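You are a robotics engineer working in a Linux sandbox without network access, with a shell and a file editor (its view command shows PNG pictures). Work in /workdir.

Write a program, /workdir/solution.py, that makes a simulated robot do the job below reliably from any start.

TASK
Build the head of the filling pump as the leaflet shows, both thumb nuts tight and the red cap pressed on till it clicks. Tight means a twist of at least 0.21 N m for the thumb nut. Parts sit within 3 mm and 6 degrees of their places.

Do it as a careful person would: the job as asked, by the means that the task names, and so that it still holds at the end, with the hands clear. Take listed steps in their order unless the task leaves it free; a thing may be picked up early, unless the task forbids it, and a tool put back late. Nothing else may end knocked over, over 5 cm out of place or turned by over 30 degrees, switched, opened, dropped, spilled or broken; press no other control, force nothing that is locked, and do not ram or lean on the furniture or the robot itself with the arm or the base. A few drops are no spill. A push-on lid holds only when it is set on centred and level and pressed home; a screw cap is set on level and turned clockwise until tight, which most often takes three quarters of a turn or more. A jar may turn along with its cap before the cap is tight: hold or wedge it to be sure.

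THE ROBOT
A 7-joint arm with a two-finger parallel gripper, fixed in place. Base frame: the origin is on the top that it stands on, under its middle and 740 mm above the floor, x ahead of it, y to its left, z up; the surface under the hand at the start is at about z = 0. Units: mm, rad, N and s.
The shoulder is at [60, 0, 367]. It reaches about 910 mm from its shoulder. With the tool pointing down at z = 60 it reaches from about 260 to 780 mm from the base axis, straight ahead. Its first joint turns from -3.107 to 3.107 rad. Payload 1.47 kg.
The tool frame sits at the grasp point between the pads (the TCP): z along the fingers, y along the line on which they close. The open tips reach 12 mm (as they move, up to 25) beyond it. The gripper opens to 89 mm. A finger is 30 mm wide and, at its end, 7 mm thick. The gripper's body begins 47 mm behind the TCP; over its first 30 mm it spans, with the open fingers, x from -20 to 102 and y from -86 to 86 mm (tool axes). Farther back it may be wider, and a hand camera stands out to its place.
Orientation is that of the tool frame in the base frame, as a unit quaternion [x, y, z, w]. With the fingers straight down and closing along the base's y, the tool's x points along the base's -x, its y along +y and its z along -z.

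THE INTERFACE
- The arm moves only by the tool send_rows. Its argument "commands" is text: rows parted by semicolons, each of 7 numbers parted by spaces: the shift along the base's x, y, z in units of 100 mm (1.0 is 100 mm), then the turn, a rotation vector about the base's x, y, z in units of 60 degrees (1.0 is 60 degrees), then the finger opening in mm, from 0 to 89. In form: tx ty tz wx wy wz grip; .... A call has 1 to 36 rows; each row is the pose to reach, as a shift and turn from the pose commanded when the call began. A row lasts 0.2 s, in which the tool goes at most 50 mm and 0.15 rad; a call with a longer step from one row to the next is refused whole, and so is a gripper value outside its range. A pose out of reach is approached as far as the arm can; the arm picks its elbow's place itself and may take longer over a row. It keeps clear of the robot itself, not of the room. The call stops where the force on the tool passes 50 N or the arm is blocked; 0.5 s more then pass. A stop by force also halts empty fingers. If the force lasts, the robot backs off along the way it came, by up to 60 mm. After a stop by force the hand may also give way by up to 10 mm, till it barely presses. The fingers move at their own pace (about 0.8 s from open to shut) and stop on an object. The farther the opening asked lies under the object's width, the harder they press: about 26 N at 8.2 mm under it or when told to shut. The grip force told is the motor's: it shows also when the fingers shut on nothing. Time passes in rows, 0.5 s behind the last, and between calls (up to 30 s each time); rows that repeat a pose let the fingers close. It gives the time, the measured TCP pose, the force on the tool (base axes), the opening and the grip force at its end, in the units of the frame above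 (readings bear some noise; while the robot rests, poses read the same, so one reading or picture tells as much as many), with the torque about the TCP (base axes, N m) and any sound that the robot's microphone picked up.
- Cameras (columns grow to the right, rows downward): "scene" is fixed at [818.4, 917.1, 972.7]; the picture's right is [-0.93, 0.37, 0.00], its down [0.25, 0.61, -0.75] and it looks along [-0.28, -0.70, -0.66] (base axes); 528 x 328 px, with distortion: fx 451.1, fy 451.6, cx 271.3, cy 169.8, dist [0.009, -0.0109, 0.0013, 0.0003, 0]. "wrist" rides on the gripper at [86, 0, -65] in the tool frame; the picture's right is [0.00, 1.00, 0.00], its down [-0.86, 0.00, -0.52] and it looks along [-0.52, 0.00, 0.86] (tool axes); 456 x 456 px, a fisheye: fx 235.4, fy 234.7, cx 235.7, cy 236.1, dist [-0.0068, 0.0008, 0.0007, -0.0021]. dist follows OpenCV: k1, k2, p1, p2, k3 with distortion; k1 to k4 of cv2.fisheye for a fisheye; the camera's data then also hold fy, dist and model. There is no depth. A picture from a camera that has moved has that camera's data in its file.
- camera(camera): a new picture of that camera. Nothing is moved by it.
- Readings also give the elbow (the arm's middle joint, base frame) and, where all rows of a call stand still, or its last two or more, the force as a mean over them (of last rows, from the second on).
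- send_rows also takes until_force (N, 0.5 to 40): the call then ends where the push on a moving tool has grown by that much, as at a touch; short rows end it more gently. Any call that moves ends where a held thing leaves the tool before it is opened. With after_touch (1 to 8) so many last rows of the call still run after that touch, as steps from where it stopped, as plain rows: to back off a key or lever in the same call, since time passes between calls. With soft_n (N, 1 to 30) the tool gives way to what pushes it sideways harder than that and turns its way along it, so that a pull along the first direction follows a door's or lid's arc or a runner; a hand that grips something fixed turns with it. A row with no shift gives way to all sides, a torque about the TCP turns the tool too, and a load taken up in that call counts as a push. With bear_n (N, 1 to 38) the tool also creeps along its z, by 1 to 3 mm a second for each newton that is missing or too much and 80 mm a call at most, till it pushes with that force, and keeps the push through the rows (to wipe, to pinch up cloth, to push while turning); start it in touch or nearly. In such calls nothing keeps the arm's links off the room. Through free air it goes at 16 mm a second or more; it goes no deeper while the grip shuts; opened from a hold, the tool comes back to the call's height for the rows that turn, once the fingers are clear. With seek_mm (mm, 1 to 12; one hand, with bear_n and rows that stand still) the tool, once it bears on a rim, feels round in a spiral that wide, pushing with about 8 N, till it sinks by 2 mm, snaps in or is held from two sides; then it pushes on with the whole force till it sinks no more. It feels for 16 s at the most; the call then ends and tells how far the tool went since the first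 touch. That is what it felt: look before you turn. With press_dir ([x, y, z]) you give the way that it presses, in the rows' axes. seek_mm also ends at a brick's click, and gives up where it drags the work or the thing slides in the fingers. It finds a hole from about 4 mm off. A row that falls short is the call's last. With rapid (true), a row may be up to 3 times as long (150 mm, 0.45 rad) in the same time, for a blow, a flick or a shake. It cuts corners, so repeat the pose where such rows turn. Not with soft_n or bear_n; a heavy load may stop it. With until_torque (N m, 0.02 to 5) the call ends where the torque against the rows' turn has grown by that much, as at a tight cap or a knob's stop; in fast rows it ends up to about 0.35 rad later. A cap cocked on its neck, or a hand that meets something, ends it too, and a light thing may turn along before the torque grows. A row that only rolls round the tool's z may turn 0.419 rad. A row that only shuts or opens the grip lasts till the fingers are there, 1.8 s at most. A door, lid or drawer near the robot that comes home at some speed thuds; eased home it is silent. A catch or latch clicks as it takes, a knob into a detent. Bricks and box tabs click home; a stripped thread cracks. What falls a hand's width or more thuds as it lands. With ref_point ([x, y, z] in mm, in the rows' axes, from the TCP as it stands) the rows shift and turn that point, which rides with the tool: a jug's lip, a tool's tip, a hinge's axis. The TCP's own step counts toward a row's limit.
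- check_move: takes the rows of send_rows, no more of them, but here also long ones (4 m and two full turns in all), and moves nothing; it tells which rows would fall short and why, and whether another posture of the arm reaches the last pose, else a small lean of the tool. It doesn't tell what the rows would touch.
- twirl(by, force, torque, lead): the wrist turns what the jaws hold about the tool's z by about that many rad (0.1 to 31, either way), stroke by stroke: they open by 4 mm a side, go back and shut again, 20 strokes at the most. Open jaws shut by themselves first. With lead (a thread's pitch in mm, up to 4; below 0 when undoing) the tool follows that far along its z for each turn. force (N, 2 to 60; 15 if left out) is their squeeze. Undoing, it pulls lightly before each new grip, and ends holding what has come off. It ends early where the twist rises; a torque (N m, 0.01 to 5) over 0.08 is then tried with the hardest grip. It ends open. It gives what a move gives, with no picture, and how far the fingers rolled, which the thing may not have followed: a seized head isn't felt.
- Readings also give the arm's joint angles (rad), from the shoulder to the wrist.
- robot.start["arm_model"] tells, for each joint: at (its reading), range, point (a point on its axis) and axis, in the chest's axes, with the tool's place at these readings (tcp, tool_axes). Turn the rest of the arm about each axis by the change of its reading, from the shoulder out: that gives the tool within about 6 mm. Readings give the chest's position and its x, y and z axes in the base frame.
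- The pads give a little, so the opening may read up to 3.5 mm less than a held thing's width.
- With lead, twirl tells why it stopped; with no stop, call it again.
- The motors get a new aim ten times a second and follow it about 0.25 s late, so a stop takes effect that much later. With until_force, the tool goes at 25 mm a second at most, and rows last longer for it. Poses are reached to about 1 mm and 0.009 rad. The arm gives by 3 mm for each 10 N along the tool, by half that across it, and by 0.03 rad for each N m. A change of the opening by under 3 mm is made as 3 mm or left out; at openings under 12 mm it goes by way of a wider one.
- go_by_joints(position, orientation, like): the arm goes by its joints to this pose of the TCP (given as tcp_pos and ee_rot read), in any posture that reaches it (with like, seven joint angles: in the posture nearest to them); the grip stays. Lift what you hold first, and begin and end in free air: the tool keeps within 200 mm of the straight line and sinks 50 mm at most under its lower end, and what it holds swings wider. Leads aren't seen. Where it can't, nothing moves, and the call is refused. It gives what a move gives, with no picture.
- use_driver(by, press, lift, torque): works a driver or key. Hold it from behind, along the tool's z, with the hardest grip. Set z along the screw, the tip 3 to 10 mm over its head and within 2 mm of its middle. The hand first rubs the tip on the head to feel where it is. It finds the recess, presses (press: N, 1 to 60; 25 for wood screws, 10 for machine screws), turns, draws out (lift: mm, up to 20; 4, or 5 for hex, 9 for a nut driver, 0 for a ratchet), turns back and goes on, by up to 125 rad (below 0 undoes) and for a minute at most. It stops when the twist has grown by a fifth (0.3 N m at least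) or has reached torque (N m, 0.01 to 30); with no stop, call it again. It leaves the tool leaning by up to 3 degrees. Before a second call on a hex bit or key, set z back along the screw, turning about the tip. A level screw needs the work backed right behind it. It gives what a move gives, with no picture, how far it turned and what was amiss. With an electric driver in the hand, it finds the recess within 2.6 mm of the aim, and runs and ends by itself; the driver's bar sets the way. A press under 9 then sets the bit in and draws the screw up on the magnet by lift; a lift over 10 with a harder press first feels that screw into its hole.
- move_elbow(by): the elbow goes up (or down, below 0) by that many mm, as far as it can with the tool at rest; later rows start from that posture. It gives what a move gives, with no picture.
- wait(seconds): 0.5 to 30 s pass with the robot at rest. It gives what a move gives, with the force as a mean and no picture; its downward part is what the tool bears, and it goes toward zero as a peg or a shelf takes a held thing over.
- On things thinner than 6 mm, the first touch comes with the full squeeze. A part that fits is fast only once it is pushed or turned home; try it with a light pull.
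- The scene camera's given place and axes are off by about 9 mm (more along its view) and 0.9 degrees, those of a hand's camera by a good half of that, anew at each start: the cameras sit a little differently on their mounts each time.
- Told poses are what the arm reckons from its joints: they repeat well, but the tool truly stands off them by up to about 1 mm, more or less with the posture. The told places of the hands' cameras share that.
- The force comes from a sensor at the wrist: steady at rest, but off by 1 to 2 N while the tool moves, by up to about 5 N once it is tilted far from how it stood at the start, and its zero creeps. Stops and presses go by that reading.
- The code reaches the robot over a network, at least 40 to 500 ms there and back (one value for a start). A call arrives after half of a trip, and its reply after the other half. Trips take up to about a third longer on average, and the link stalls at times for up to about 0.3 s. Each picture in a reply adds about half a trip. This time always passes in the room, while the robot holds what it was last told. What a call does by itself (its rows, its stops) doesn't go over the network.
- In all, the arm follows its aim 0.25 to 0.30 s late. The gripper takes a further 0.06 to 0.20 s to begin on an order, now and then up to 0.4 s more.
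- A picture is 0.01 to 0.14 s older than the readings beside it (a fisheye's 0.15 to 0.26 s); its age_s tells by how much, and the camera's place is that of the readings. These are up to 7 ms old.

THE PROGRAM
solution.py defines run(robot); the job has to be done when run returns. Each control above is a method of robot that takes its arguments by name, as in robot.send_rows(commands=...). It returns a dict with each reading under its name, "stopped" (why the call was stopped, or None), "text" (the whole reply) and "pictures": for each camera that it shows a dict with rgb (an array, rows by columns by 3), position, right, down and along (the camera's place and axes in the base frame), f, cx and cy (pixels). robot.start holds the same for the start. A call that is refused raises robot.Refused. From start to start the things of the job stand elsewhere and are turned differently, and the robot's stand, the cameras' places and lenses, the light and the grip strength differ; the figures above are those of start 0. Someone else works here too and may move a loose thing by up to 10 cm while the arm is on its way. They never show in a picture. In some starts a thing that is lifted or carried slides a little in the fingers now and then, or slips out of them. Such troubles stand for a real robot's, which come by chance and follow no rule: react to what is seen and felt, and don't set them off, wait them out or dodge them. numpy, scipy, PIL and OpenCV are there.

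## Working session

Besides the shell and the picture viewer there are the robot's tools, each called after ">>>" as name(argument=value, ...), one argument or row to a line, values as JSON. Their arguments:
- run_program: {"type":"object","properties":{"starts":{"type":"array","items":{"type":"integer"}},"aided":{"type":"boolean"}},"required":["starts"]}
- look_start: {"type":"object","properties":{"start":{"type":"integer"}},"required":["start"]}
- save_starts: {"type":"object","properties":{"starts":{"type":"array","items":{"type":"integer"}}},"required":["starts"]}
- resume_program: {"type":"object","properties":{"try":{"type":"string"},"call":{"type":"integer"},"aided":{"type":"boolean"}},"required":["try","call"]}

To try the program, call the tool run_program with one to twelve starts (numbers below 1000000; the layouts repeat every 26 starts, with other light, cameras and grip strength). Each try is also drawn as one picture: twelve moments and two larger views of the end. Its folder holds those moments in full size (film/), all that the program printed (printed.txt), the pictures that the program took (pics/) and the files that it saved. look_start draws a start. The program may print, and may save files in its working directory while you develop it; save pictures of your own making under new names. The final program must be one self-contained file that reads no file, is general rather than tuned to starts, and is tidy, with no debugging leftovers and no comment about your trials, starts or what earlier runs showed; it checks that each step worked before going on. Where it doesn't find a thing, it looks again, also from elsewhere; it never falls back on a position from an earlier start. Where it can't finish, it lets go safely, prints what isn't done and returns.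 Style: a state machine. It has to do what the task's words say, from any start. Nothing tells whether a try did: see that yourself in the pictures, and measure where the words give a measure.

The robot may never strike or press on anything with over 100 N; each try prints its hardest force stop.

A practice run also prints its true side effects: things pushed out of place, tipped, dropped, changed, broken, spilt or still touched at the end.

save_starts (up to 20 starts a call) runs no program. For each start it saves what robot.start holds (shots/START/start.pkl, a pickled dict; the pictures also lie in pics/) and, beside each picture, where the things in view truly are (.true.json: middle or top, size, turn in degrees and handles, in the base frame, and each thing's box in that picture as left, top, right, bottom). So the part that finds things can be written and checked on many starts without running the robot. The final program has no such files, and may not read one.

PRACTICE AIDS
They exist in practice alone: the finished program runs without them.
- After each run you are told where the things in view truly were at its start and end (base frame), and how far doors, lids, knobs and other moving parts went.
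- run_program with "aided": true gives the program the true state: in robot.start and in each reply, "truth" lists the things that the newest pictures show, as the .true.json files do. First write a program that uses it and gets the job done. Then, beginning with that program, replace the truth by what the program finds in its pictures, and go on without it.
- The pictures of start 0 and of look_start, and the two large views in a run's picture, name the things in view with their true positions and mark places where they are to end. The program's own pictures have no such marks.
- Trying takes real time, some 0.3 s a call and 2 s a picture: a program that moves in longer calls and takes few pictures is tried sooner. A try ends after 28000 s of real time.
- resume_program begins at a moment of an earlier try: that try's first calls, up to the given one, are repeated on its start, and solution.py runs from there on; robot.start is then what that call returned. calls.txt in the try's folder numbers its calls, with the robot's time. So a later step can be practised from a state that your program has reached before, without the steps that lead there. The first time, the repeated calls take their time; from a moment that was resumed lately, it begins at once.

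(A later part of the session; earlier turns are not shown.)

>>> run_program(
  starts=[140,141,142,143,144,145,146,147,148,149,150,151],
  aided=true,
)

```text
start 140: the program ran to its end; ended at 1275 s after 496 calls; force stops 0; side effects: none; picture: runs/020_start140/film.png
truly, at the start (base frame, mm): roller pin middle [651.0, 132.0, 26.0], turned -135.0 degrees; pump roller middle [527.0, 183.0, 11.0], turned 139.0 degrees; roller pin middle [623.0, 103.0, 26.0], turned -135.0 degrees; pump roller middle [767.0, 78.0, 11.0], turned 139.0 degrees; roller pin middle [594.0, 75.0, 26.0], turned -135.0 degrees; pump roller middle [688.0, 290.0, 11.0], turned -179.0 degrees; rotor star middle [602.0, -18.0, 9.0], turned 145.0 degrees; curved track middle [209.0, -167.0, 29.0], turned -141.0 degrees; tube guide middle [459.0, 111.0, 21.0], turned -35.0 degrees; pump cover middle [286.0, -287.0, 10.0], turned -129.0 degrees; thumb nut middle [165.0, -411.0, 8.0], turned -39.0 degrees; thumb nut middle [38.0, -258.0, 8.0], turned -120.0 degrees; shaft cap middle [329.0, -455.0, 10.0], turned 145.0 degrees
truly, at the end (base frame, mm): roller pin middle [421.0, -99.0, 97.0], turned 102.0 degrees; pump roller middle [409.0, -56.0, 97.0], turned -101.0 degrees; pump roller middle [421.0, -100.0, 97.0], turned 18.0 degrees; roller pin middle [453.0, -67.0, 97.0], turned -135.0 degrees; pump roller middle [453.0, -67.0, 97.0], turned -179.0 degrees; rotor star middle [435.0, -73.0, 117.0], turned 105.0 degrees; curved track middle [444.0, -91.0, 99.0], turned -135.0 degrees; tube guide middle [382.0, -29.0, 91.0], turned 45.0 degrees; pump cover middle [428.0, -75.0, 138.0], turned 45.0 degrees; thumb nut middle [474.0, -27.0, 142.0], turned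 -23.0 degrees; thumb nut middle [381.0, -121.0, 142.0], turned -74.0 degrees; shaft cap middle [428.0, -74.0, 146.0], turned 155.0 degrees; leaflet middle [599.0, -311.0, 133.0], turned -134.0 degrees; pin block middle [622.0, 103.0, 8.0], turned -135.0 degrees
496 1275 The pump head is built. | real 1797 cpu 137 | setbacks 4

start 141: the program ran to its end; ended at 1286 s after 505 calls; force stops 0; side effects: none; picture: runs/020_start141/film.png
truly, at the start (base frame, mm): roller pin middle [694.0, 12.0, 26.0], turned -146.0 degrees; pump roller middle [727.0, 95.0, 11.0], turned -67.0 degrees; roller pin middle [661.0, -11.0, 26.0], turned -146.0 degrees; pump roller middle [692.0, 409.0, 11.0], turned 143.0 degrees; roller pin middle [627.0, -33.0, 26.0], turned -146.0 degrees; pump roller middle [435.0, 165.0, 11.0], turned 48.0 degrees; rotor star middle [635.0, 287.0, 9.0], turned 96.0 degrees; curved track middle [265.0, 25.0, 29.0], turned -111.0 degrees; tube guide middle [642.0, 147.0, 21.0], turned 83.0 degrees; pump cover middle [316.0, -443.0, 10.0], turned -128.0 degrees; thumb nut middle [410.0, -109.0, 8.0], turned -37.0 degrees; thumb nut middle [258.0, -191.0, 8.0], turned -139.0 degrees; shaft cap middle [137.0, -252.0, 10.0], turned 102.0 degrees; leaflet middle [675.0, -222.0, 133.0], turned -137.0 degrees
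truly, at the end (base frame, mm): roller pin middle [492.0, -29.0, 97.0], turned 105.0 degrees; pump roller middle [524.0, 4.0, 97.0], turned -51.0 degrees; pump roller middle [492.0, -29.0, 97.0], turned 8.0 degrees; roller pin middle [524.0, 4.0, 97.0], turned -78.0 degrees; pump roller middle [481.0, 15.0, 97.0], turned -178.0 degrees; rotor star middle [506.0, -2.0, 117.0], turned 105.0 degrees; curved track middle [515.0, -20.0, 99.0], turned -136.0 degrees; tube guide middle [453.0, 41.0, 91.0], turned 45.0 degrees; pump cover middle [499.0, -3.0, 138.0], turned 45.0 degrees; thumb nut middle [452.0, -50.0, 142.0], turned 76.0 degrees; thumb nut middle [545.0, 43.0, 142.0], turned -122.0 degrees; shaft cap middle [499.0, -3.0, 146.0], turned 147.0 degrees; pin block middle [659.0, -11.0, 8.0], turned -146.0 degrees; leaflet middle [703.0, -191.0, 133.0], turned -138.0 degrees
505 1286 The pump head is built. | real 1931 cpu 154 | setbacks 5

start 142: the program ran to its end; ended at 1176 s after 438 calls; force stops 0; side effects: none; picture: runs/020_start142/film.png
truly, at the start (base frame, mm): roller pin middle [181.0, 420.0, 26.0], turned -52.0 degrees; pump roller middle [152.0, 330.0, 11.0], turned 105.0 degrees; roller pin middle [205.0, 388.0, 26.0], turned -52.0 degrees; pump roller middle [46.0, 617.0, 11.0], turned -65.0 degrees; roller pin middle [230.0, 356.0, 26.0], turned -52.0 degrees; pump roller middle [363.0, 346.0, 11.0], turned -41.0 degrees; rotor star middle [71.0, 378.0, 9.0], turned -3.0 degrees; curved track middle [300.0, -66.0, 29.0], turned -84.0 degrees; tube guide middle [146.0, 513.0, 21.0], turned -90.0 degrees; pump cover middle [510.0, 89.0, 10.0], turned -68.0 degrees; thumb nut middle [686.0, 15.0, 8.0],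 turned 106.0 degrees; thumb nut middle [464.0, -135.0, 8.0], turned -67.0 degrees; shaft cap middle [590.0, -83.0, 10.0], turned -94.0 degrees; leaflet middle [499.0, 424.0, 133.0], turned -42.0 degrees; pin block middle [205.0, 388.0, 8.0], turned -52.0 degrees
truly, at the end (base frame, mm): pump roller middle [311.0, 210.0, 97.0], turned -15.0 degrees; roller pin middle [311.0, 209.0, 97.0], turned 112.0 degrees; pump roller middle [268.0, 198.0, 97.0], turned -140.0 degrees; roller pin middle [279.0, 241.0, 97.0], turned -64.0 degrees; pump roller middle [279.0, 241.0, 97.0], turned -116.0 degrees; rotor star middle [284.0, 223.0, 117.0], turned -166.0 degrees; curved track middle [303.0, 232.0, 99.0], turned -45.0 degrees; tube guide middle [241.0, 171.0, 91.0], turned -46.0 degrees; pump cover middle [286.0, 215.0, 138.0], turned -45.0 degrees; thumb nut middle [333.0, 169.0, 142.0], turned 107.0 degrees; thumb nut middle [240.0, 262.0, 142.0], turned -22.0 degrees; shaft cap middle [286.0, 216.0, 146.0], turned -31.0 degrees; pin block middle [207.0, 387.0, 8.0], turned -52.0 degrees; leaflet middle [499.0, 424.0, 133.0], turned -42.0 degrees
438 1176 The pump head is built. | real 1731 cpu 97 | setbacks 2

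start 143: the program ran to its end; ended at 1640 s after 680 calls; force stops 0; side effects: none; picture: runs/020_start143/film.png
truly, at the start (base frame, mm): roller pin middle [312.0, 160.0, 26.0], turned -96.0 degrees; pump roller middle [248.0, 55.0, 11.0], turned 163.0 degrees; roller pin middle [308.0, 121.0, 26.0], turned -96.0 degrees; pump roller middle [413.0, 25.0, 11.0], turned -90.0 degrees; roller pin middle [304.0, 81.0, 26.0], turned -96.0 degrees; pump roller middle [256.0, 262.0, 11.0], turned -157.0 degrees; rotor star middle [321.0, 369.0, 9.0], turned 148.0 degrees; curved track middle [342.0, -581.0, 29.0], turned -61.0 degrees; tube guide middle [451.0, 265.0, 21.0], turned -66.0 degrees; pump cover middle [386.0, -298.0, 10.0], turned -64.0 degrees; thumb nut middle [521.0, -482.0, 8.0], turned -168.0 degrees; thumb nut middle [175.0, -401.0, 8.0], turned 90.0 degrees; shaft cap middle [204.0, -339.0, 10.0], turned -142.0 degrees; pin block middle [308.0, 121.0, 8.0], turned -96.0 degrees; leaflet middle [605.0, -187.0, 133.0], turned -89.0 degrees
truly, at the end (base frame, mm): pump roller middle [318.0, -123.0, 97.0], turned 35.0 degrees; pump roller middle [318.0, -77.0, 97.0], turned 122.0 degrees; roller pin middle [318.0, -78.0, 97.0], turned -43.0 degrees; pump roller middle [280.0, -100.0, 97.0], turned 127.0 degrees; rotor star middle [298.0, -100.0, 117.0], turned -90.0 degrees; curved track middle [328.0, -100.0, 99.0], turned -90.0 degrees; tube guide middle [242.0, -100.0, 91.0], turned -90.0 degrees; pump cover middle [306.0, -99.0, 138.0], turned -90.0 degrees; thumb nut middle [305.0, -34.0, 142.0], turned -169.0 degrees; thumb nut middle [305.0, -166.0, 142.0], turned 111.0 degrees; shaft cap middle [305.0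, -100.0, 146.0], turned -92.0 degrees; pin block middle [309.0, 118.0, 8.0], turned -96.0 degrees; leaflet middle [605.0, -187.0, 133.0], turned -89.0 degrees
680 1640 The pump head is built. | real 2377 cpu 316 | setbacks 4

start 144: the program ran to its end; ended at 1248 s after 536 calls; force stops 0; side effects: none; picture: runs/020_start144/film.png
truly, at the start (base frame, mm): roller pin middle [396.0, 296.0, 26.0], turned -91.0 degrees; pump roller middle [481.0, 230.0, 11.0], turned -40.0 degrees; roller pin middle [395.0, 256.0, 26.0], turned -91.0 degrees; pump roller middle [236.0, 420.0, 11.0], turned -37.0 degrees; roller pin middle [395.0, 216.0, 26.0], turned -91.0 degrees; pump roller middle [468.0, 175.0, 11.0], turned -4.0 degrees; rotor star middle [478.0, 350.0, 9.0], turned -78.0 degrees; curved track middle [267.0, -228.0, 29.0], turned -84.0 degrees; tube guide middle [192.0, 295.0, 21.0], turned 93.0 degrees; pump cover middle [416.0, -169.0, 10.0], turned -73.0 degrees; thumb nut middle [154.0, -89.0, 8.0], turned -65.0 degrees; thumb nut middle [485.0, -301.0, 8.0], turned -1.0 degrees; shaft cap middle [582.0, -245.0, 10.0], turned 46.0 degrees; pin block middle [395.0, 256.0, 8.0], turned -91.0 degrees
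truly, at the end (base frame, mm): pump roller middle [329.0, 50.0, 97.0], turned -88.0 degrees; pump roller middle [368.0, 27.0, 97.0], turned -110.0 degrees; rotor star middle [359.0, 56.0, 117.0], turned 151.0 degrees; curved track middle [427.0, -262.0, 34.0], turned -17.0 degrees; tube guide middle [192.0, 295.0, 21.0], turned 93.0 degrees; pump cover middle [416.0, -169.0, 10.0], turned -73.0 degrees; thumb nut middle [154.0, -89.0, 8.0], turned -65.0 degrees; thumb nut middle [485.0, -301.0, 8.0], turned -1.0 degrees; shaft cap middle [582.0, -245.0, 10.0], turned 46.0 degrees; pin block middle [395.0, 256.0, 8.0], turned -91.0 degrees
536 1248 Not done, still to be fitted: curved track, tube guide, cover, thumb nut, thumb nut, red cap | real 1944 cpu 418 | setbacks 8

start 145: the program ran to its end; ended at 1277 s after 569 calls; force stops 0; side effects: none; picture: runs/020_start145/film.png
truly, at the start (base frame, mm): roller pin middle [580.0, 113.0, 26.0], turned -99.0 degrees; pump roller middle [719.0, 86.0, 11.0], turned 156.0 degrees; roller pin middle [574.0, 73.0, 26.0], turned -99.0 degrees; pump roller middle [602.0, -89.0, 11.0], turned -151.0 degrees; roller pin middle [568.0, 34.0, 26.0], turned -99.0 degrees; pump roller middle [536.0, -173.0, 11.0], turned -83.0 degrees; rotor star middle [600.0, 250.0, 9.0], turned 69.0 degrees; curved track middle [156.0, -110.0, 29.0], turned -140.0 degrees; tube guide middle [495.0, 201.0, 21.0], turned 126.0 degrees; pump cover middle [310.0, -306.0, 10.0], turned -41.0 degrees; thumb nut middle [100.0, -329.0, 8.0], turned 3.0 degrees; thumb nut middle [42.0, -291.0, 8.0], turned -46.0 degrees; shaft cap middle [210.0, -418.0, 10.0], turned 87.0 degrees; leaflet middle [651.0, -279.0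, 133.0], turned -133.0 degrees
truly, at the end (base frame, mm): pump roller middle [375.0, -91.0, 97.0], turned -1.0 degrees; pump roller middle [417.0, -102.0, 97.0], turned 22.0 degrees; rotor star middle [388.0, -104.0, 117.0], turned -133.0 degrees; curved track middle [554.0, -210.0, 35.0], turned 151.0 degrees; tube guide middle [495.0, 201.0, 21.0], turned 126.0 degrees; pump cover middle [310.0, -306.0, 10.0], turned -41.0 degrees; thumb nut middle [100.0, -329.0, 8.0], turned 3.0 degrees; thumb nut middle [42.0, -291.0, 8.0], turned -46.0 degrees; shaft cap middle [210.0, -418.0, 10.0], turned 87.0 degrees; pin block middle [574.0, 73.0, 8.0], turned -99.0 degrees
569 1277 Not done, still to be fitted: curved track, tube guide, cover, thumb nut, thumb nut, red cap | real 2027 cpu 414 | setbacks 8

start 146: the program ran to its end; ended at 1504 s after 558 calls; force stops 0; side effects: none; picture: runs/020_start146/film.png
truly, at the start (base frame, mm): roller pin middle [462.0, 442.0, 26.0], turned -93.0 degrees; pump roller middle [170.0, 150.0, 11.0], turned -70.0 degrees; roller pin middle [459.0, 402.0, 26.0], turned -93.0 degrees; pump roller middle [474.0, 106.0, 11.0], turned 159.0 degrees; roller pin middle [457.0, 362.0, 26.0], turned -93.0 degrees; pump roller middle [386.0, 420.0, 11.0], turned 15.0 degrees; rotor star middle [151.0, 325.0, 9.0], turned -100.0 degrees; curved track middle [254.0, -10.0, 29.0], turned -113.0 degrees; tube guide middle [462.0, 577.0, 21.0], turned -66.0 degrees; pump cover middle [431.0, -92.0, 10.0], turned -73.0 degrees; thumb nut middle [557.0, -244.0, 8.0], turned 49.0 degrees; thumb nut middle [173.0, -294.0, 8.0], turned -100.0 degrees; shaft cap middle [266.0, -347.0, 10.0], turned 141.0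 degrees; leaflet middle [650.0, 135.0, 133.0], turned -93.0 degrees; pin block middle [459.0, 402.0, 8.0], turned -93.0 degrees
truly, at the end (base frame, mm): roller pin middle [368.0, 172.0, 97.0], turned -83.0 degrees; pump roller middle [329.0, 150.0, 97.0], turned 93.0 degrees; roller pin middle [368.0, 127.0, 97.0], turned 150.0 degrees; pump roller middle [367.0, 173.0, 97.0], turned -61.0 degrees; pump roller middle [368.0, 127.0, 97.0], turned -180.0 degrees; rotor star middle [349.0, 150.0, 117.0], turned -90.0 degrees; curved track middle [378.0, 150.0, 99.0], turned 90.0 degrees; tube guide middle [291.0, 151.0, 91.0], turned -90.0 degrees; pump cover middle [355.0, 149.0, 138.0], turned 90.0 degrees; thumb nut middle [355.0, 84.0, 142.0], turned 51.0 degrees; thumb nut middle [355.0, 216.0, 142.0], turned 5.0 degrees; shaft cap middle [355.0, 150.0, 146.0], turned -150.0 degrees; pin block middle [459.0, 402.0, 8.0], turned -93.0 degrees; leaflet middle [691.0, 128.0, 133.0], turned -92.0 degrees
558 1504 The pump head is built. | real 2082 cpu 192 | setbacks 7

start 147: the program ran to its end; ended at 1434 s after 718 calls; force stops 0; side effects: none; picture: runs/020_start147/film.png
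truly, at the start (base frame, mm): roller pin middle [359.0, 259.0, 26.0], turned -77.0 degrees; pump roller middle [379.0, 95.0, 11.0], turned -45.0 degrees; roller pin middle [368.0, 220.0, 26.0], turned -77.0 degrees; pump roller middle [220.0, 287.0, 11.0], turned 154.0 degrees; roller pin middle [377.0, 181.0, 26.0], turned -77.0 degrees; pump roller middle [315.0, 352.0, 11.0], turned 32.0 degrees; rotor star middle [422.0, 406.0, 9.0], turned 130.0 degrees; curved track middle [188.0, -189.0, 29.0], turned -122.0 degrees; tube guide middle [452.0, 311.0, 21.0], turned 109.0 degrees; pump cover middle [584.0, -319.0, 10.0], turned 94.0 degrees; thumb nut middle [339.0, -287.0, 8.0], turned -159.0 degrees; thumb nut middle [410.0, -425.0, 8.0], turned 121.0 degrees; shaft cap middle [167.0, -445.0, 10.0], turned 11.0 degrees; leaflet middle [571.0, 43.0, 133.0], turned -86.0 degrees
truly, at the end (base frame, mm): pump roller middle [329.0, -51.0, 97.0], turned -43.0 degrees; rotor star middle [359.0, -44.0, 117.0], turned 150.0 degrees; curved track middle [378.0, -49.0, 99.0], turned -90.0 degrees; tube guide middle [291.0, -50.0, 91.0], turned -89.0 degrees; pump cover middle [355.0, -50.0, 138.0], turned -90.0 degrees; thumb nut middle [339.0, -287.0, 8.0], turned -159.0 degrees; thumb nut middle [410.0, -425.0, 8.0], turned 121.0 degrees; shaft cap middle [167.0, -445.0, 10.0], turned 11.0 degrees
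718 1434 Not done, still to be fitted: cover, thumb nut, thumb nut, red cap | real 2081 cpu 336 | setbacks 10

start 148: the program ran to its end; ended at 1190 s after 539 calls; force stops 0; side effects: none; picture: runs/020_start148/film.png
truly, at the start (base frame, mm): roller pin middle [37.0, 402.0, 26.0], turned -39.0 degrees; pump roller middle [322.0, 383.0, 11.0], turned 179.0 degrees; roller pin middle [68.0, 377.0, 26.0], turned -39.0 degrees; pump roller middle [232.0, 335.0, 11.0], turned 73.0 degrees; roller pin middle [99.0, 352.0, 26.0], turned -39.0 degrees; pump roller middle [10.0, 282.0, 11.0], turned -99.0 degrees; rotor star middle [3.0, 548.0, 9.0], turned 67.0 degrees; curved track middle [390.0, -16.0, 29.0], turned -56.0 degrees; tube guide middle [196.0, 528.0, 21.0], turned -76.0 degrees; pump cover middle [506.0, 123.0, 10.0], turned -23.0 degrees; thumb nut middle [707.0, -21.0, 8.0], turned 122.0 degrees; thumb nut middle [638.0, 33.0, 8.0], turned -93.0 degrees; shaft cap middle [615.0, -134.0, 10.0], turned -52.0 degrees; leaflet middle [540.0, 388.0, 133.0], turned -45.0 degrees
truly, at the end (base frame, mm): pump roller middle [311.0, 208.0, 97.0], turned 91.0 degrees; roller pin middle [311.0, 209.0, 97.0], turned -166.0 degrees; pump roller middle [280.0, 242.0, 97.0], turned 45.0 degrees; roller pin middle [280.0, 241.0, 97.0], turned -12.0 degrees; pump roller middle [269.0, 198.0, 97.0], turned -173.0 degrees; rotor star middle [281.0, 211.0, 117.0], turned -45.0 degrees; curved track middle [302.0, 232.0, 99.0], turned -45.0 degrees; tube guide middle [242.0, 171.0, 91.0], turned -45.0 degrees; pump cover middle [287.0, 216.0, 138.0], turned -45.0 degrees; thumb nut middle [240.0, 262.0, 142.0], turned 150.0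 degrees; thumb nut middle [333.0, 169.0, 142.0], turned -88.0 degrees; shaft cap middle [286.0, 216.0, 146.0], turned 7.0 degrees; leaflet middle [540.0, 388.0, 133.0], turned -45.0 degrees; pin block middle [68.0, 377.0, 8.0], turned -39.0 degrees
539 1190 The pump head is built. | real 1772 cpu 133 | setbacks 5

start 149: the program ran to its end; ended at 1557 s after 540 calls; force stops 0; side effects: none; picture: runs/020_start149/film.png
truly, at the start (base frame, mm): roller pin middle [275.0, 298.0, 26.0], turned -59.0 degrees; pump roller middle [420.0, -121.0, 11.0], turned 38.0 degrees; roller pin middle [296.0, 263.0, 26.0], turned -59.0 degrees; pump roller middle [255.0, -26.0, 11.0], turned 132.0 degrees; roller pin middle [316.0, 229.0, 26.0], turned -59.0 degrees; pump roller middle [181.0, 394.0, 11.0], turned 171.0 degrees; rotor star middle [119.0, 359.0, 9.0], turned 141.0 degrees; curved track middle [538.0, -196.0, 29.0], turned -40.0 degrees; tube guide middle [233.0, 129.0, 21.0], turned -159.0 degrees; pump cover middle [670.0, -86.0, 10.0], turned -39.0 degrees; thumb nut middle [492.0, -50.0, 8.0], turned 91.0 degrees; thumb nut middle [740.0, -277.0, 8.0], turned 55.0 degrees; shaft cap middle [620.0, -325.0, 10.0], turned -58.0 degrees; leaflet middle [608.0, 295.0, 133.0], turned -49.0 degrees; pin block middle [296.0, 263.0, 8.0], turned -59.0 degrees
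truly, at the end (base frame, mm): roller pin middle [453.0, 67.0, 97.0], turned -137.0 degrees; pump roller middle [454.0, 67.0, 97.0], turned 53.0 degrees; pump roller middle [409.0, 56.0, 97.0], turned -1.0 degrees; roller pin middle [421.0, 99.0, 97.0], turned 0.0 degrees; pump roller middle [420.0, 99.0, 97.0], turned -144.0 degrees; rotor star middle [434.0, 72.0, 117.0], turned 75.0 degrees; curved track middle [445.0, 90.0, 99.0], turned -45.0 degrees; tube guide middle [383.0, 28.0, 91.0], turned -45.0 degrees; pump cover middle [428.0, 74.0, 138.0], turned 135.0 degrees; thumb nut middle [381.0, 121.0, 142.0], turned 165.0 degrees; thumb nut middle [474.0, 28.0, 142.0], turned -94.0 degrees; shaft cap middle [428.0, 74.0, 146.0], turned 8.0 degrees; leaflet middle [608.0, 295.0, 133.0], turned -49.0 degrees; pin block middle [295.0, 263.0, 8.0], turned -59.0 degrees
540 1556 The pump head is built. | real 2163 cpu 192 | setbacks 6

start 150: the program ran to its end; ended at 1121 s after 410 calls; force stops 0; side effects: none; picture: runs/020_start150/film.png
truly, at the start (base frame, mm): roller pin middle [311.0, 304.0, 26.0], turned -83.0 degrees; pump roller middle [507.0, 247.0, 11.0], turned 44.0 degrees; roller pin middle [316.0, 264.0, 26.0], turned -83.0 degrees; pump roller middle [390.0, 432.0, 11.0], turned -107.0 degrees; roller pin middle [321.0, 224.0, 26.0], turned -83.0 degrees; pump roller middle [245.0, 360.0, 11.0], turned -50.0 degrees; rotor star middle [321.0, 532.0, 9.0], turned -62.0 degrees; curved track middle [242.0, -129.0, 29.0], turned -76.0 degrees; tube guide middle [424.0, 180.0, 21.0], turned -152.0 degrees; pump cover middle [425.0, -198.0, 10.0], turned 75.0 degrees; thumb nut middle [385.0, -420.0, 8.0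], turned -85.0 degrees; thumb nut middle [541.0, -347.0, 8.0], turned 25.0 degrees; shaft cap middle [462.0, -338.0, 10.0], turned 11.0 degrees; pin block middle [316.0, 264.0, 8.0], turned -83.0 degrees
truly, at the end (base frame, mm): pump roller middle [369.0, 73.0, 97.0], turned 89.0 degrees; roller pin middle [368.0, 28.0, 97.0], turned 149.0 degrees; pump roller middle [330.0, 50.0, 97.0], turned -151.0 degrees; roller pin middle [368.0, 73.0, 97.0], turned -60.0 degrees; pump roller middle [368.0, 28.0, 97.0], turned 176.0 degrees; rotor star middle [349.0, 50.0, 117.0], turned -90.0 degrees; curved track middle [378.0, 50.0, 99.0], turned -90.0 degrees; tube guide middle [291.0, 50.0, 91.0], turned 90.0 degrees; pump cover middle [356.0, 50.0, 138.0], turned 90.0 degrees; thumb nut middle [355.0, 116.0, 142.0], turned -58.0 degrees; thumb nut middle [355.0, -16.0, 142.0], turned 29.0 degrees; shaft cap middle [355.0, 50.0, 146.0], turned 68.0 degrees; leaflet middle [644.0, 50.0, 133.0], turned -90.0 degrees; pin block middle [316.0, 264.0, 8.0], turned -83.0 degrees
410 1120 The pump head is built. | real 1707 cpu 145 | setbacks 2

start 151: the program ran to its end; ended at 1212 s after 487 calls; force stops 0; side effects: none; picture: runs/020_start151/film.png
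truly, at the start (base frame, mm): roller pin middle [609.0, 108.0, 26.0], turned -127.0 degrees; pump roller middle [644.0, 57.0, 11.0], turned 135.0 degrees; roller pin middle [585.0, 76.0, 26.0], turned -127.0 degrees; pump roller middle [424.0, 124.0, 11.0], turned -60.0 degrees; roller pin middle [561.0, 44.0, 26.0], turned -127.0 degrees; pump roller middle [620.0, 8.0, 11.0], turned -179.0 degrees; rotor star middle [534.0, -76.0, 9.0], turned 104.0 degrees; curved track middle [136.0, -161.0, 29.0], turned -112.0 degrees; tube guide middle [503.0, 207.0, 21.0], turned -139.0 degrees; pump cover middle [280.0, -235.0, 10.0], turned 55.0 degrees; thumb nut middle [223.0, 34.0, 8.0], turned -47.0 degrees; thumb nut middle [119.0, -346.0, 8.0], turned -158.0 degrees; shaft cap middle [32.0, -373.0, 10.0], turned -146.0 degrees
truly, at the end (base frame, mm): roller pin middle [418.0, -32.0, 97.0], turned -120.0 degrees; pump roller middle [374.0, -21.0, 97.0], turned -105.0 degrees; pump roller middle [418.0, -32.0, 97.0], turned -75.0 degrees; pump roller middle [386.0, -64.0, 97.0], turned 55.0 degrees; rotor star middle [388.0, -34.0, 117.0], turned -135.0 degrees; curved track middle [409.0, -55.0, 99.0], turned -135.0 degrees; tube guide middle [348.0, 6.0, 91.0], turned -135.0 degrees; pump cover middle [393.0, -38.0, 138.0], turned -135.0 degrees; thumb nut middle [346.0, -86.0, 142.0], turned -160.0 degrees; thumb nut middle [439.0, 8.0, 142.0], turned -96.0 degrees; shaft cap middle [392.0, -39.0, 146.0], turned -83.0 degrees; leaflet middle [587.0, -252.0, 133.0], turned -134.0 degrees; pin block middle [585.0, 75.0, 8.0], turned -127.0 degrees
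487 1212 The pump head is built. | real 1854 cpu 166 | setbacks 5
```

```bash
cd /workdir && ls && ls runs | tail -30 && for s in 144 145 147; do echo "== $s"; grep -E "DROP|Setback|spot|CRASH|REFUSED|seat|nowhere" runs/020_start$s/trace.txt | cut -c1-170 | tail -40; done
```

```text
__pycache__
dev
old
pics
runs
shots
solution.py
src
start0
v
018_start122
018_start123
018_start124
018_start125
018_start126
018_start127
019_start128
019_start129
019_start130
019_start131
019_start132
019_start133
019_start134
019_start135
019_start136
019_start137
019_start138
019_start139
020_start140
020_start141
020_start142
020_start143
020_start144
020_start145
020_start146
020_start147
020_start148
020_start149
020_start150
020_start151
== 144
298  551    spot [267 -229 12] sight track -0.01 [35 -202 101] l0 off (402, 7)
309  580   REFUSED go_by_joints it found no way there; nothing moved from [-0.66 -0.22 0.48 2.75 0.22 0.50 1.15] to [-1.23 -0.41 1.14 2.93 0.92 0.18 2.97]
315  607    spot [359 -139 0] sight track 0.41 [424 -261 34] l0 off (3, 7) | b nut 0.12 [370 -221 21] l52 off (141, 52) | b nut 0.09 [367 -217 24] l126 off (145, 126)
325  647    spot [483 -302 8] sight b nut 0.53 [484 -301 8] l0 off (1, 0) | b nut 0.53 [484 -301 8] l0 off (1, 0) | b nut 0.22 [483 -300 8] l180 off (2, 180)
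335  682    spot [424 -261 34] sight 
346  713    spot [148 -318 0] sight track 0.00 [11 -162 29] l0 off (428, 7) | track -0.00 [264 -193 29] l0 off (177, 7)
356  736    spot [514 -392 0] sight 
365  764    spot [284 -556 0] sight track 0.01 [181 -736 29] l0 off (534, 7) | track 0.01 [420 -615 29] l0 off (353, 7)
376  797    spot [359 139 70] sight 
383  820    spot [643 -141 0] sight track 0.05 [513 -330 29] l0 off (110, 7) | track 0.04 [565 -244 29] l0 off (139, 7) | track 0.01 [521 91 52] l0 off (366, 7)
394  845 CRASH Traceback (most recent call last):
    sightings = self.table.sight_around(views, self.spot)
    F=sorted(_sg(self,views,spot),key=lambda x:-x[0])
    parts = seated + search_upright(kind, rest, chart, 2) + search_fallen(kind, views, spots, bodies)
    found = sorted((pair for spot in spots for pair in orient(kind, views, spot)), key=lambda pair: -pair[0])
    found = sorted((pair for spot in spots for pair in orient(kind, views, spot)), key=lambda pair: -pair[0])
394  845 Setback: index 0 is out of bounds for axis 0 with size 0
403  872    spot [5 -597 0] sight track 0.03 [-5 -682 16] l90 off (602, 83) | track 0.01 [130 -724 29] l0 off (549, 7) | track -0.01 [11 -697 29] l0 off (602, 7)
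411  897    spot [643 141 0] sight track 0.01 [519 57 29] l0 off (332, 7) | track -0.00 [690 326 -12] l90 off (646, 83) | track -0.00 [683 309 21] l90 off (625, 83)
411  897 Setback: the curved track is nowhere to be seen
422  921    spot [267 -229 12] sight 
432  950    spot [424 -261 34] sight 
441  976   REFUSED go_by_joints it found no way there; nothing moved from [-0.37 0.14 0.33 2.88 1.12 -0.30 2.73] to [-1.17 -0.42 1.09 2.95 0.89 0.19 3.00]
448 1003    spot [359 -139 0] sight track 0.35 [425 -260 34] l0 off (3, 7)
459 1032    spot [148 -318 0] sight track 0.00 [12 -161 29] l0 off (427, 7) | track -0.01 [324 -270 29] l0 off (104, 7)
469 1059    spot [514 -392 0] sight 
478 1085    spot [284 -556 0] sight track 0.04 [209 -656 29] l0 off (450, 7) | track 0.00 [424 -618 29] l0 off (356, 7)
489 1115    spot [359 139 70] sight track 0.01 [334 -34 140] l0 off (268, 7) | track -0.00 [447 141 29] l0 off (403, 7)
496 1140    spot [643 -141 0] sight track 0.05 [513 -331 29] l0 off (110, 7) | track 0.04 [564 -243 29] l0 off (139, 7) | track 0.02 [514 -31 72] l0 off (250, 7)
507 1164 CRASH Traceback (most recent call last):
    sightings = self.table.sight_around(views, self.spot)
    F=sorted(_sg(self,views,spot),key=lambda x:-x[0])
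    parts = seated + search_upright(kind, rest, chart, 2) + search_fallen(kind, views, spots, bodies)
    found = sorted((pair for spot in spots for pair in orient(kind, views, spot)), key=lambda pair: -pair[0])
    found = sorted((pair for spot in spots for pair in orient(kind, views, spot)), key=lambda pair: -pair[0])
507 1164 Setback: index 0 is out of bounds for axis 0 with size 0
516 1188    spot [5 -597 0] sight track 0.03 [139 -727 29] l0 off (547, 7) | track 0.02 [133 -719 29] l0 off (543, 7)
524 1211    spot [643 141 0] sight track 0.01 [537 67 29] l0 off (347, 7) | track 0.01 [541 94 29] l0 off (374, 7) | track 0.00 [673 270 34] l90 off (586, 83)
535 1234    spot [148 318 0] sight track 0.03 [58 175 29] l0 off (572, 7) | track -0.02 [67 186 29] l0 off (575, 7)
535 1234 Setback: the curved track is nowhere to be seen
== 145
143  272 Setback: the roller slipped out
152  287    spot [659 -9 11] sight oller 1.10 [658 -10 11] l0 off (1, 0) | oller 1.09 [658 -10 11] l0 off (1, 0) | oller 0.04 [652 -16 11] l0 off (8, 0)
174  326    seat 1 views h -0.1 ('true', '[0.0 -0.0 0.0]', 0)
196  361    seat 1 views h 0.1 ('true', '[0.2 0.2 0.0]', 0)
207  381    DROP rotor star carry [447 -72 181]
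213  389 Setback: the rotor star slipped out
223  408    spot [454 -71 82] sight  star 0.85 [454 -83 79] l180 off (0, 0) |  star 0.61 [465 -87 89] l0 off (15, 180)
235  436   REFUSED go_by_joints it found no way there; nothing moved from [-0.48 0.50 0.04 1.74 0.30 1.71 0.33] to [-0.21 0.82 0.10 1.64 0.53 1.67 -2.70]
242  471 Setback: the rotor star had to be set aside
252  488    spot [443 112 12] sight  star 0.99 [446 104 9] l0 off (12, 0) |  star 0.98 [457 100 9] l0 off (12, 0) |  star 0.82 [446 104 -0] l180 off (15, 180)
258  513 Setback: the rotor star has gone
268  527    spot [454 110 9] sight  star 0.97 [452 156 9] l0 off (12, 0) |  star 0.97 [463 153 9] l0 off (12, 0) |  star 0.76 [452 156 -1] l180 off (15, 180)
290  576    seat 1 views h 0.0 ('true', '[-0.1 0.3 0.0]', 0)
305  599 Setback: the curved track slipped out
314  614    spot [377 -145 126] sight track 0.24 [545 -208 80] l92 off (46, 2) | track 0.16 [590 -229 25] l90 off (43, 0) | track 0.13 [546 -209 80] l90 off (46, 0)
323  639    spot [545 -208 80] sight track 0.05 [513 -215 29] l0 off (42, 90) | track 0.01 [619 -256 25] l90 off (81, 0) | track -0.00 [526 -228 29] l0 off (34, 90)
334  669    spot [359 -139 70] sight 
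344  700    spot [643 -141 0] sight track 0.01 [580 -143 29] l0 off (72, 90) | track -0.02 [588 -148 29] l0 off (71, 90)
351  721    spot [514 -392 0] sight track 0.14 [519 -266 29] l0 off (66, 90) | track 0.08 [518 -268 29] l0 off (69, 90) | track 0.08 [541 -239 58] l8 off (40, 82)
363  748    spot [359 139 0] sight track -0.00 [391 15 29] l0 off (278, 90)
375  775    spot [148 -318 0] sight track 0.02 [64 -140 29] l0 off (495, 90) | track 0.01 [89 -143 29] l0 off (470, 90)
385  808    spot [643 141 0] sight 
396  840    spot [284 -556 0] sight track 0.05 [459 -454 29] l0 off (262, 90) | track 0.00 [443 -368 57] l82 off (194, 8) | track 0.00 [450 -363 57] l90 off (187, 0)
409  869    spot [148 318 0] sight track 0.00 [251 486 21] l90 off (759, 0) | track -0.00 [296 410 26] l90 off (671, 0) | track -0.01 [5 235 -4] l90 off (708, 0)
423  899    spot [-125 -273 0] sight 
435  931    spot [514 392 0] sight track 0.00 [611 521 29] l0 off (734, 90) | track -0.00 [511 265 29] l0 off (477, 90)
435  931 Setback: the curved track is nowhere to be seen
445  958    spot [377 -145 126] sight track 0.21 [591 -231 25] l90 off (44, 0) | track 0.20 [545 -208 80] l94 off (45, 4) | track 0.14 [545 -210 80] l90 off (45, 0)
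454  982    spot [545 -208 80] sight track 0.03 [528 -234 29] l0 off (36, 90) | track -0.02 [628 -217 63] l90 off (80, 0)
465 1009    spot [359 -139 70] sight track 0.04 [597 -234 34] l90 off (49, 0)
475 1041    spot [643 -141 0] sight track 0.01 [581 -143 29] l0 off (73, 90) | track -0.00 [588 -149 29] l0 off (70, 90)
482 1060    spot [514 -392 0] sight track 0.13 [520 -265 29] l0 off (65, 90) | track 0.05 [511 -264 29] l0 off (70, 90) | track 0.03 [530 -270 65] l0 off (71, 90)
494 1084    spot [359 139 0] sight track -0.01 [391 15 29] l0 off (278, 90)
506 1111    spot [148 -318 0] sight track 0.02 [91 -145 29] l0 off (468, 90) | track 0.01 [80 -147 29] l0 off (478, 90)
517 1146    spot [643 141 0] sight track -0.02 [509 13 29] l0 off (228, 90)
529 1177    spot [284 -556 0] sight track 0.05 [460 -454 29] l0 off (262, 90) | track 0.02 [443 -418 119] l90 off (250, 0) | track 0.00 [446 -370 57] l90 off (194, 0)
542 1203    spot [148 318 0] sight track -0.00 [307 411 18] l90 off (669, 0)
556 1234    spot [-125 -273 0] sight track 0.01 [-27 -149 29] l0 off (584, 90) | track -0.00 [-263 -331 21] l90 off (827, 0)
568 1266    spot [514 392 0] sight track 0.04 [605 555 29] l0 off (767, 90) | track 0.01 [672 536 29] l0 off (755, 90)
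568 1266 Setback: the curved track is nowhere to be seen
== 147
232  512    spot [140 -341 10] sight r pin 0.66 [141 -343 5] l90 off (2, 0) | r pin 0.56 [141 -344 5] l90 off (1, 0) | r pin 0.52 [141 -343 5] l90 off (1, 0)
260  566    seat 2 views h 0.0 ('true', '[0.6 -1.0 0.0]', 180)
282  604    seat 1 views h -0.0 ('true', '[0.5 -1.4 0.0]', 0)
308  647    seat 1 views h 0.1 ('true', '[0.5 0.0 0.0]', 0)
332  686    seat 1 views h 0.1 ('true', '[-0.4 -0.0 0.0]', 0)
354  723    seat 1 views h -0.0 ('true', '[11.0 5.5 0.0]', 0)
366  744    DROP curved track carry [170 -178 153]
372  753 Setback: the curved track slipped out
381  764    spot [190 -189 9] sight track 0.78 [217 -191 29] l0 off (1, 0) | track 0.39 [216 -194 29] l0 off (3, 0) | track 0.09 [239 -186 29] l0 off (22, 0)
404  821    seat 1 views h -0.3 ('true', '[0.9 0.5 0.0]', 0)
413  840    DROP tube guide grasp [451 311 70]
420  850 Setback: the tube guide slipped out
430  865    spot [450 311 12] sight guide 0.71 [449 314 21] l0 off (1, 0) | guide 0.71 [449 314 21] l0 off (1, 0) | guide 0.02 [465 324 21] l0 off (18, 0)
468  936    seat 1 views h -0.0 ('true', '[0.5 -0.3 0.0]', 0)
482  963    DROP cover insert [354 -49 169]
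488  972 Setback: the cover slipped out
497  988    spot [353 -50 161] sight 
507 1012    spot [359 -139 70] sight 
522 1041    spot [359 139 0] sight 
529 1062    spot [643 -141 0] sight 
539 1077    spot [148 -318 0] sight 
549 1095    spot [514 -392 0] sight 
561 1116    spot [148 318 0] sight 
570 1134    spot [514 392 0] sight 
582 1161    spot [284 -556 0] sight 
593 1177    spot [-125 -273 0] sight 
602 1194    spot [-125 273 0] sight 
602 1194 Setback: the cover is nowhere to be seen
612 1217    spot [353 -50 161] sight 
622 1242    spot [359 -139 70] sight 
637 1271    spot [359 139 0] sight 
644 1294    spot [643 -141 0] sight 
654 1309    spot [148 -318 0] sight 
664 1327    spot [514 -392 0] sight 
676 1347    spot [148 318 0] sight 
685 1366    spot [514 392 0] sight 
697 1392    spot [284 -556 0] sight 
708 1410    spot [-125 -273 0] sight 
717 1428    spot [-125 273 0] sight 
717 1428 Setback: the cover is nowhere to be seen
```

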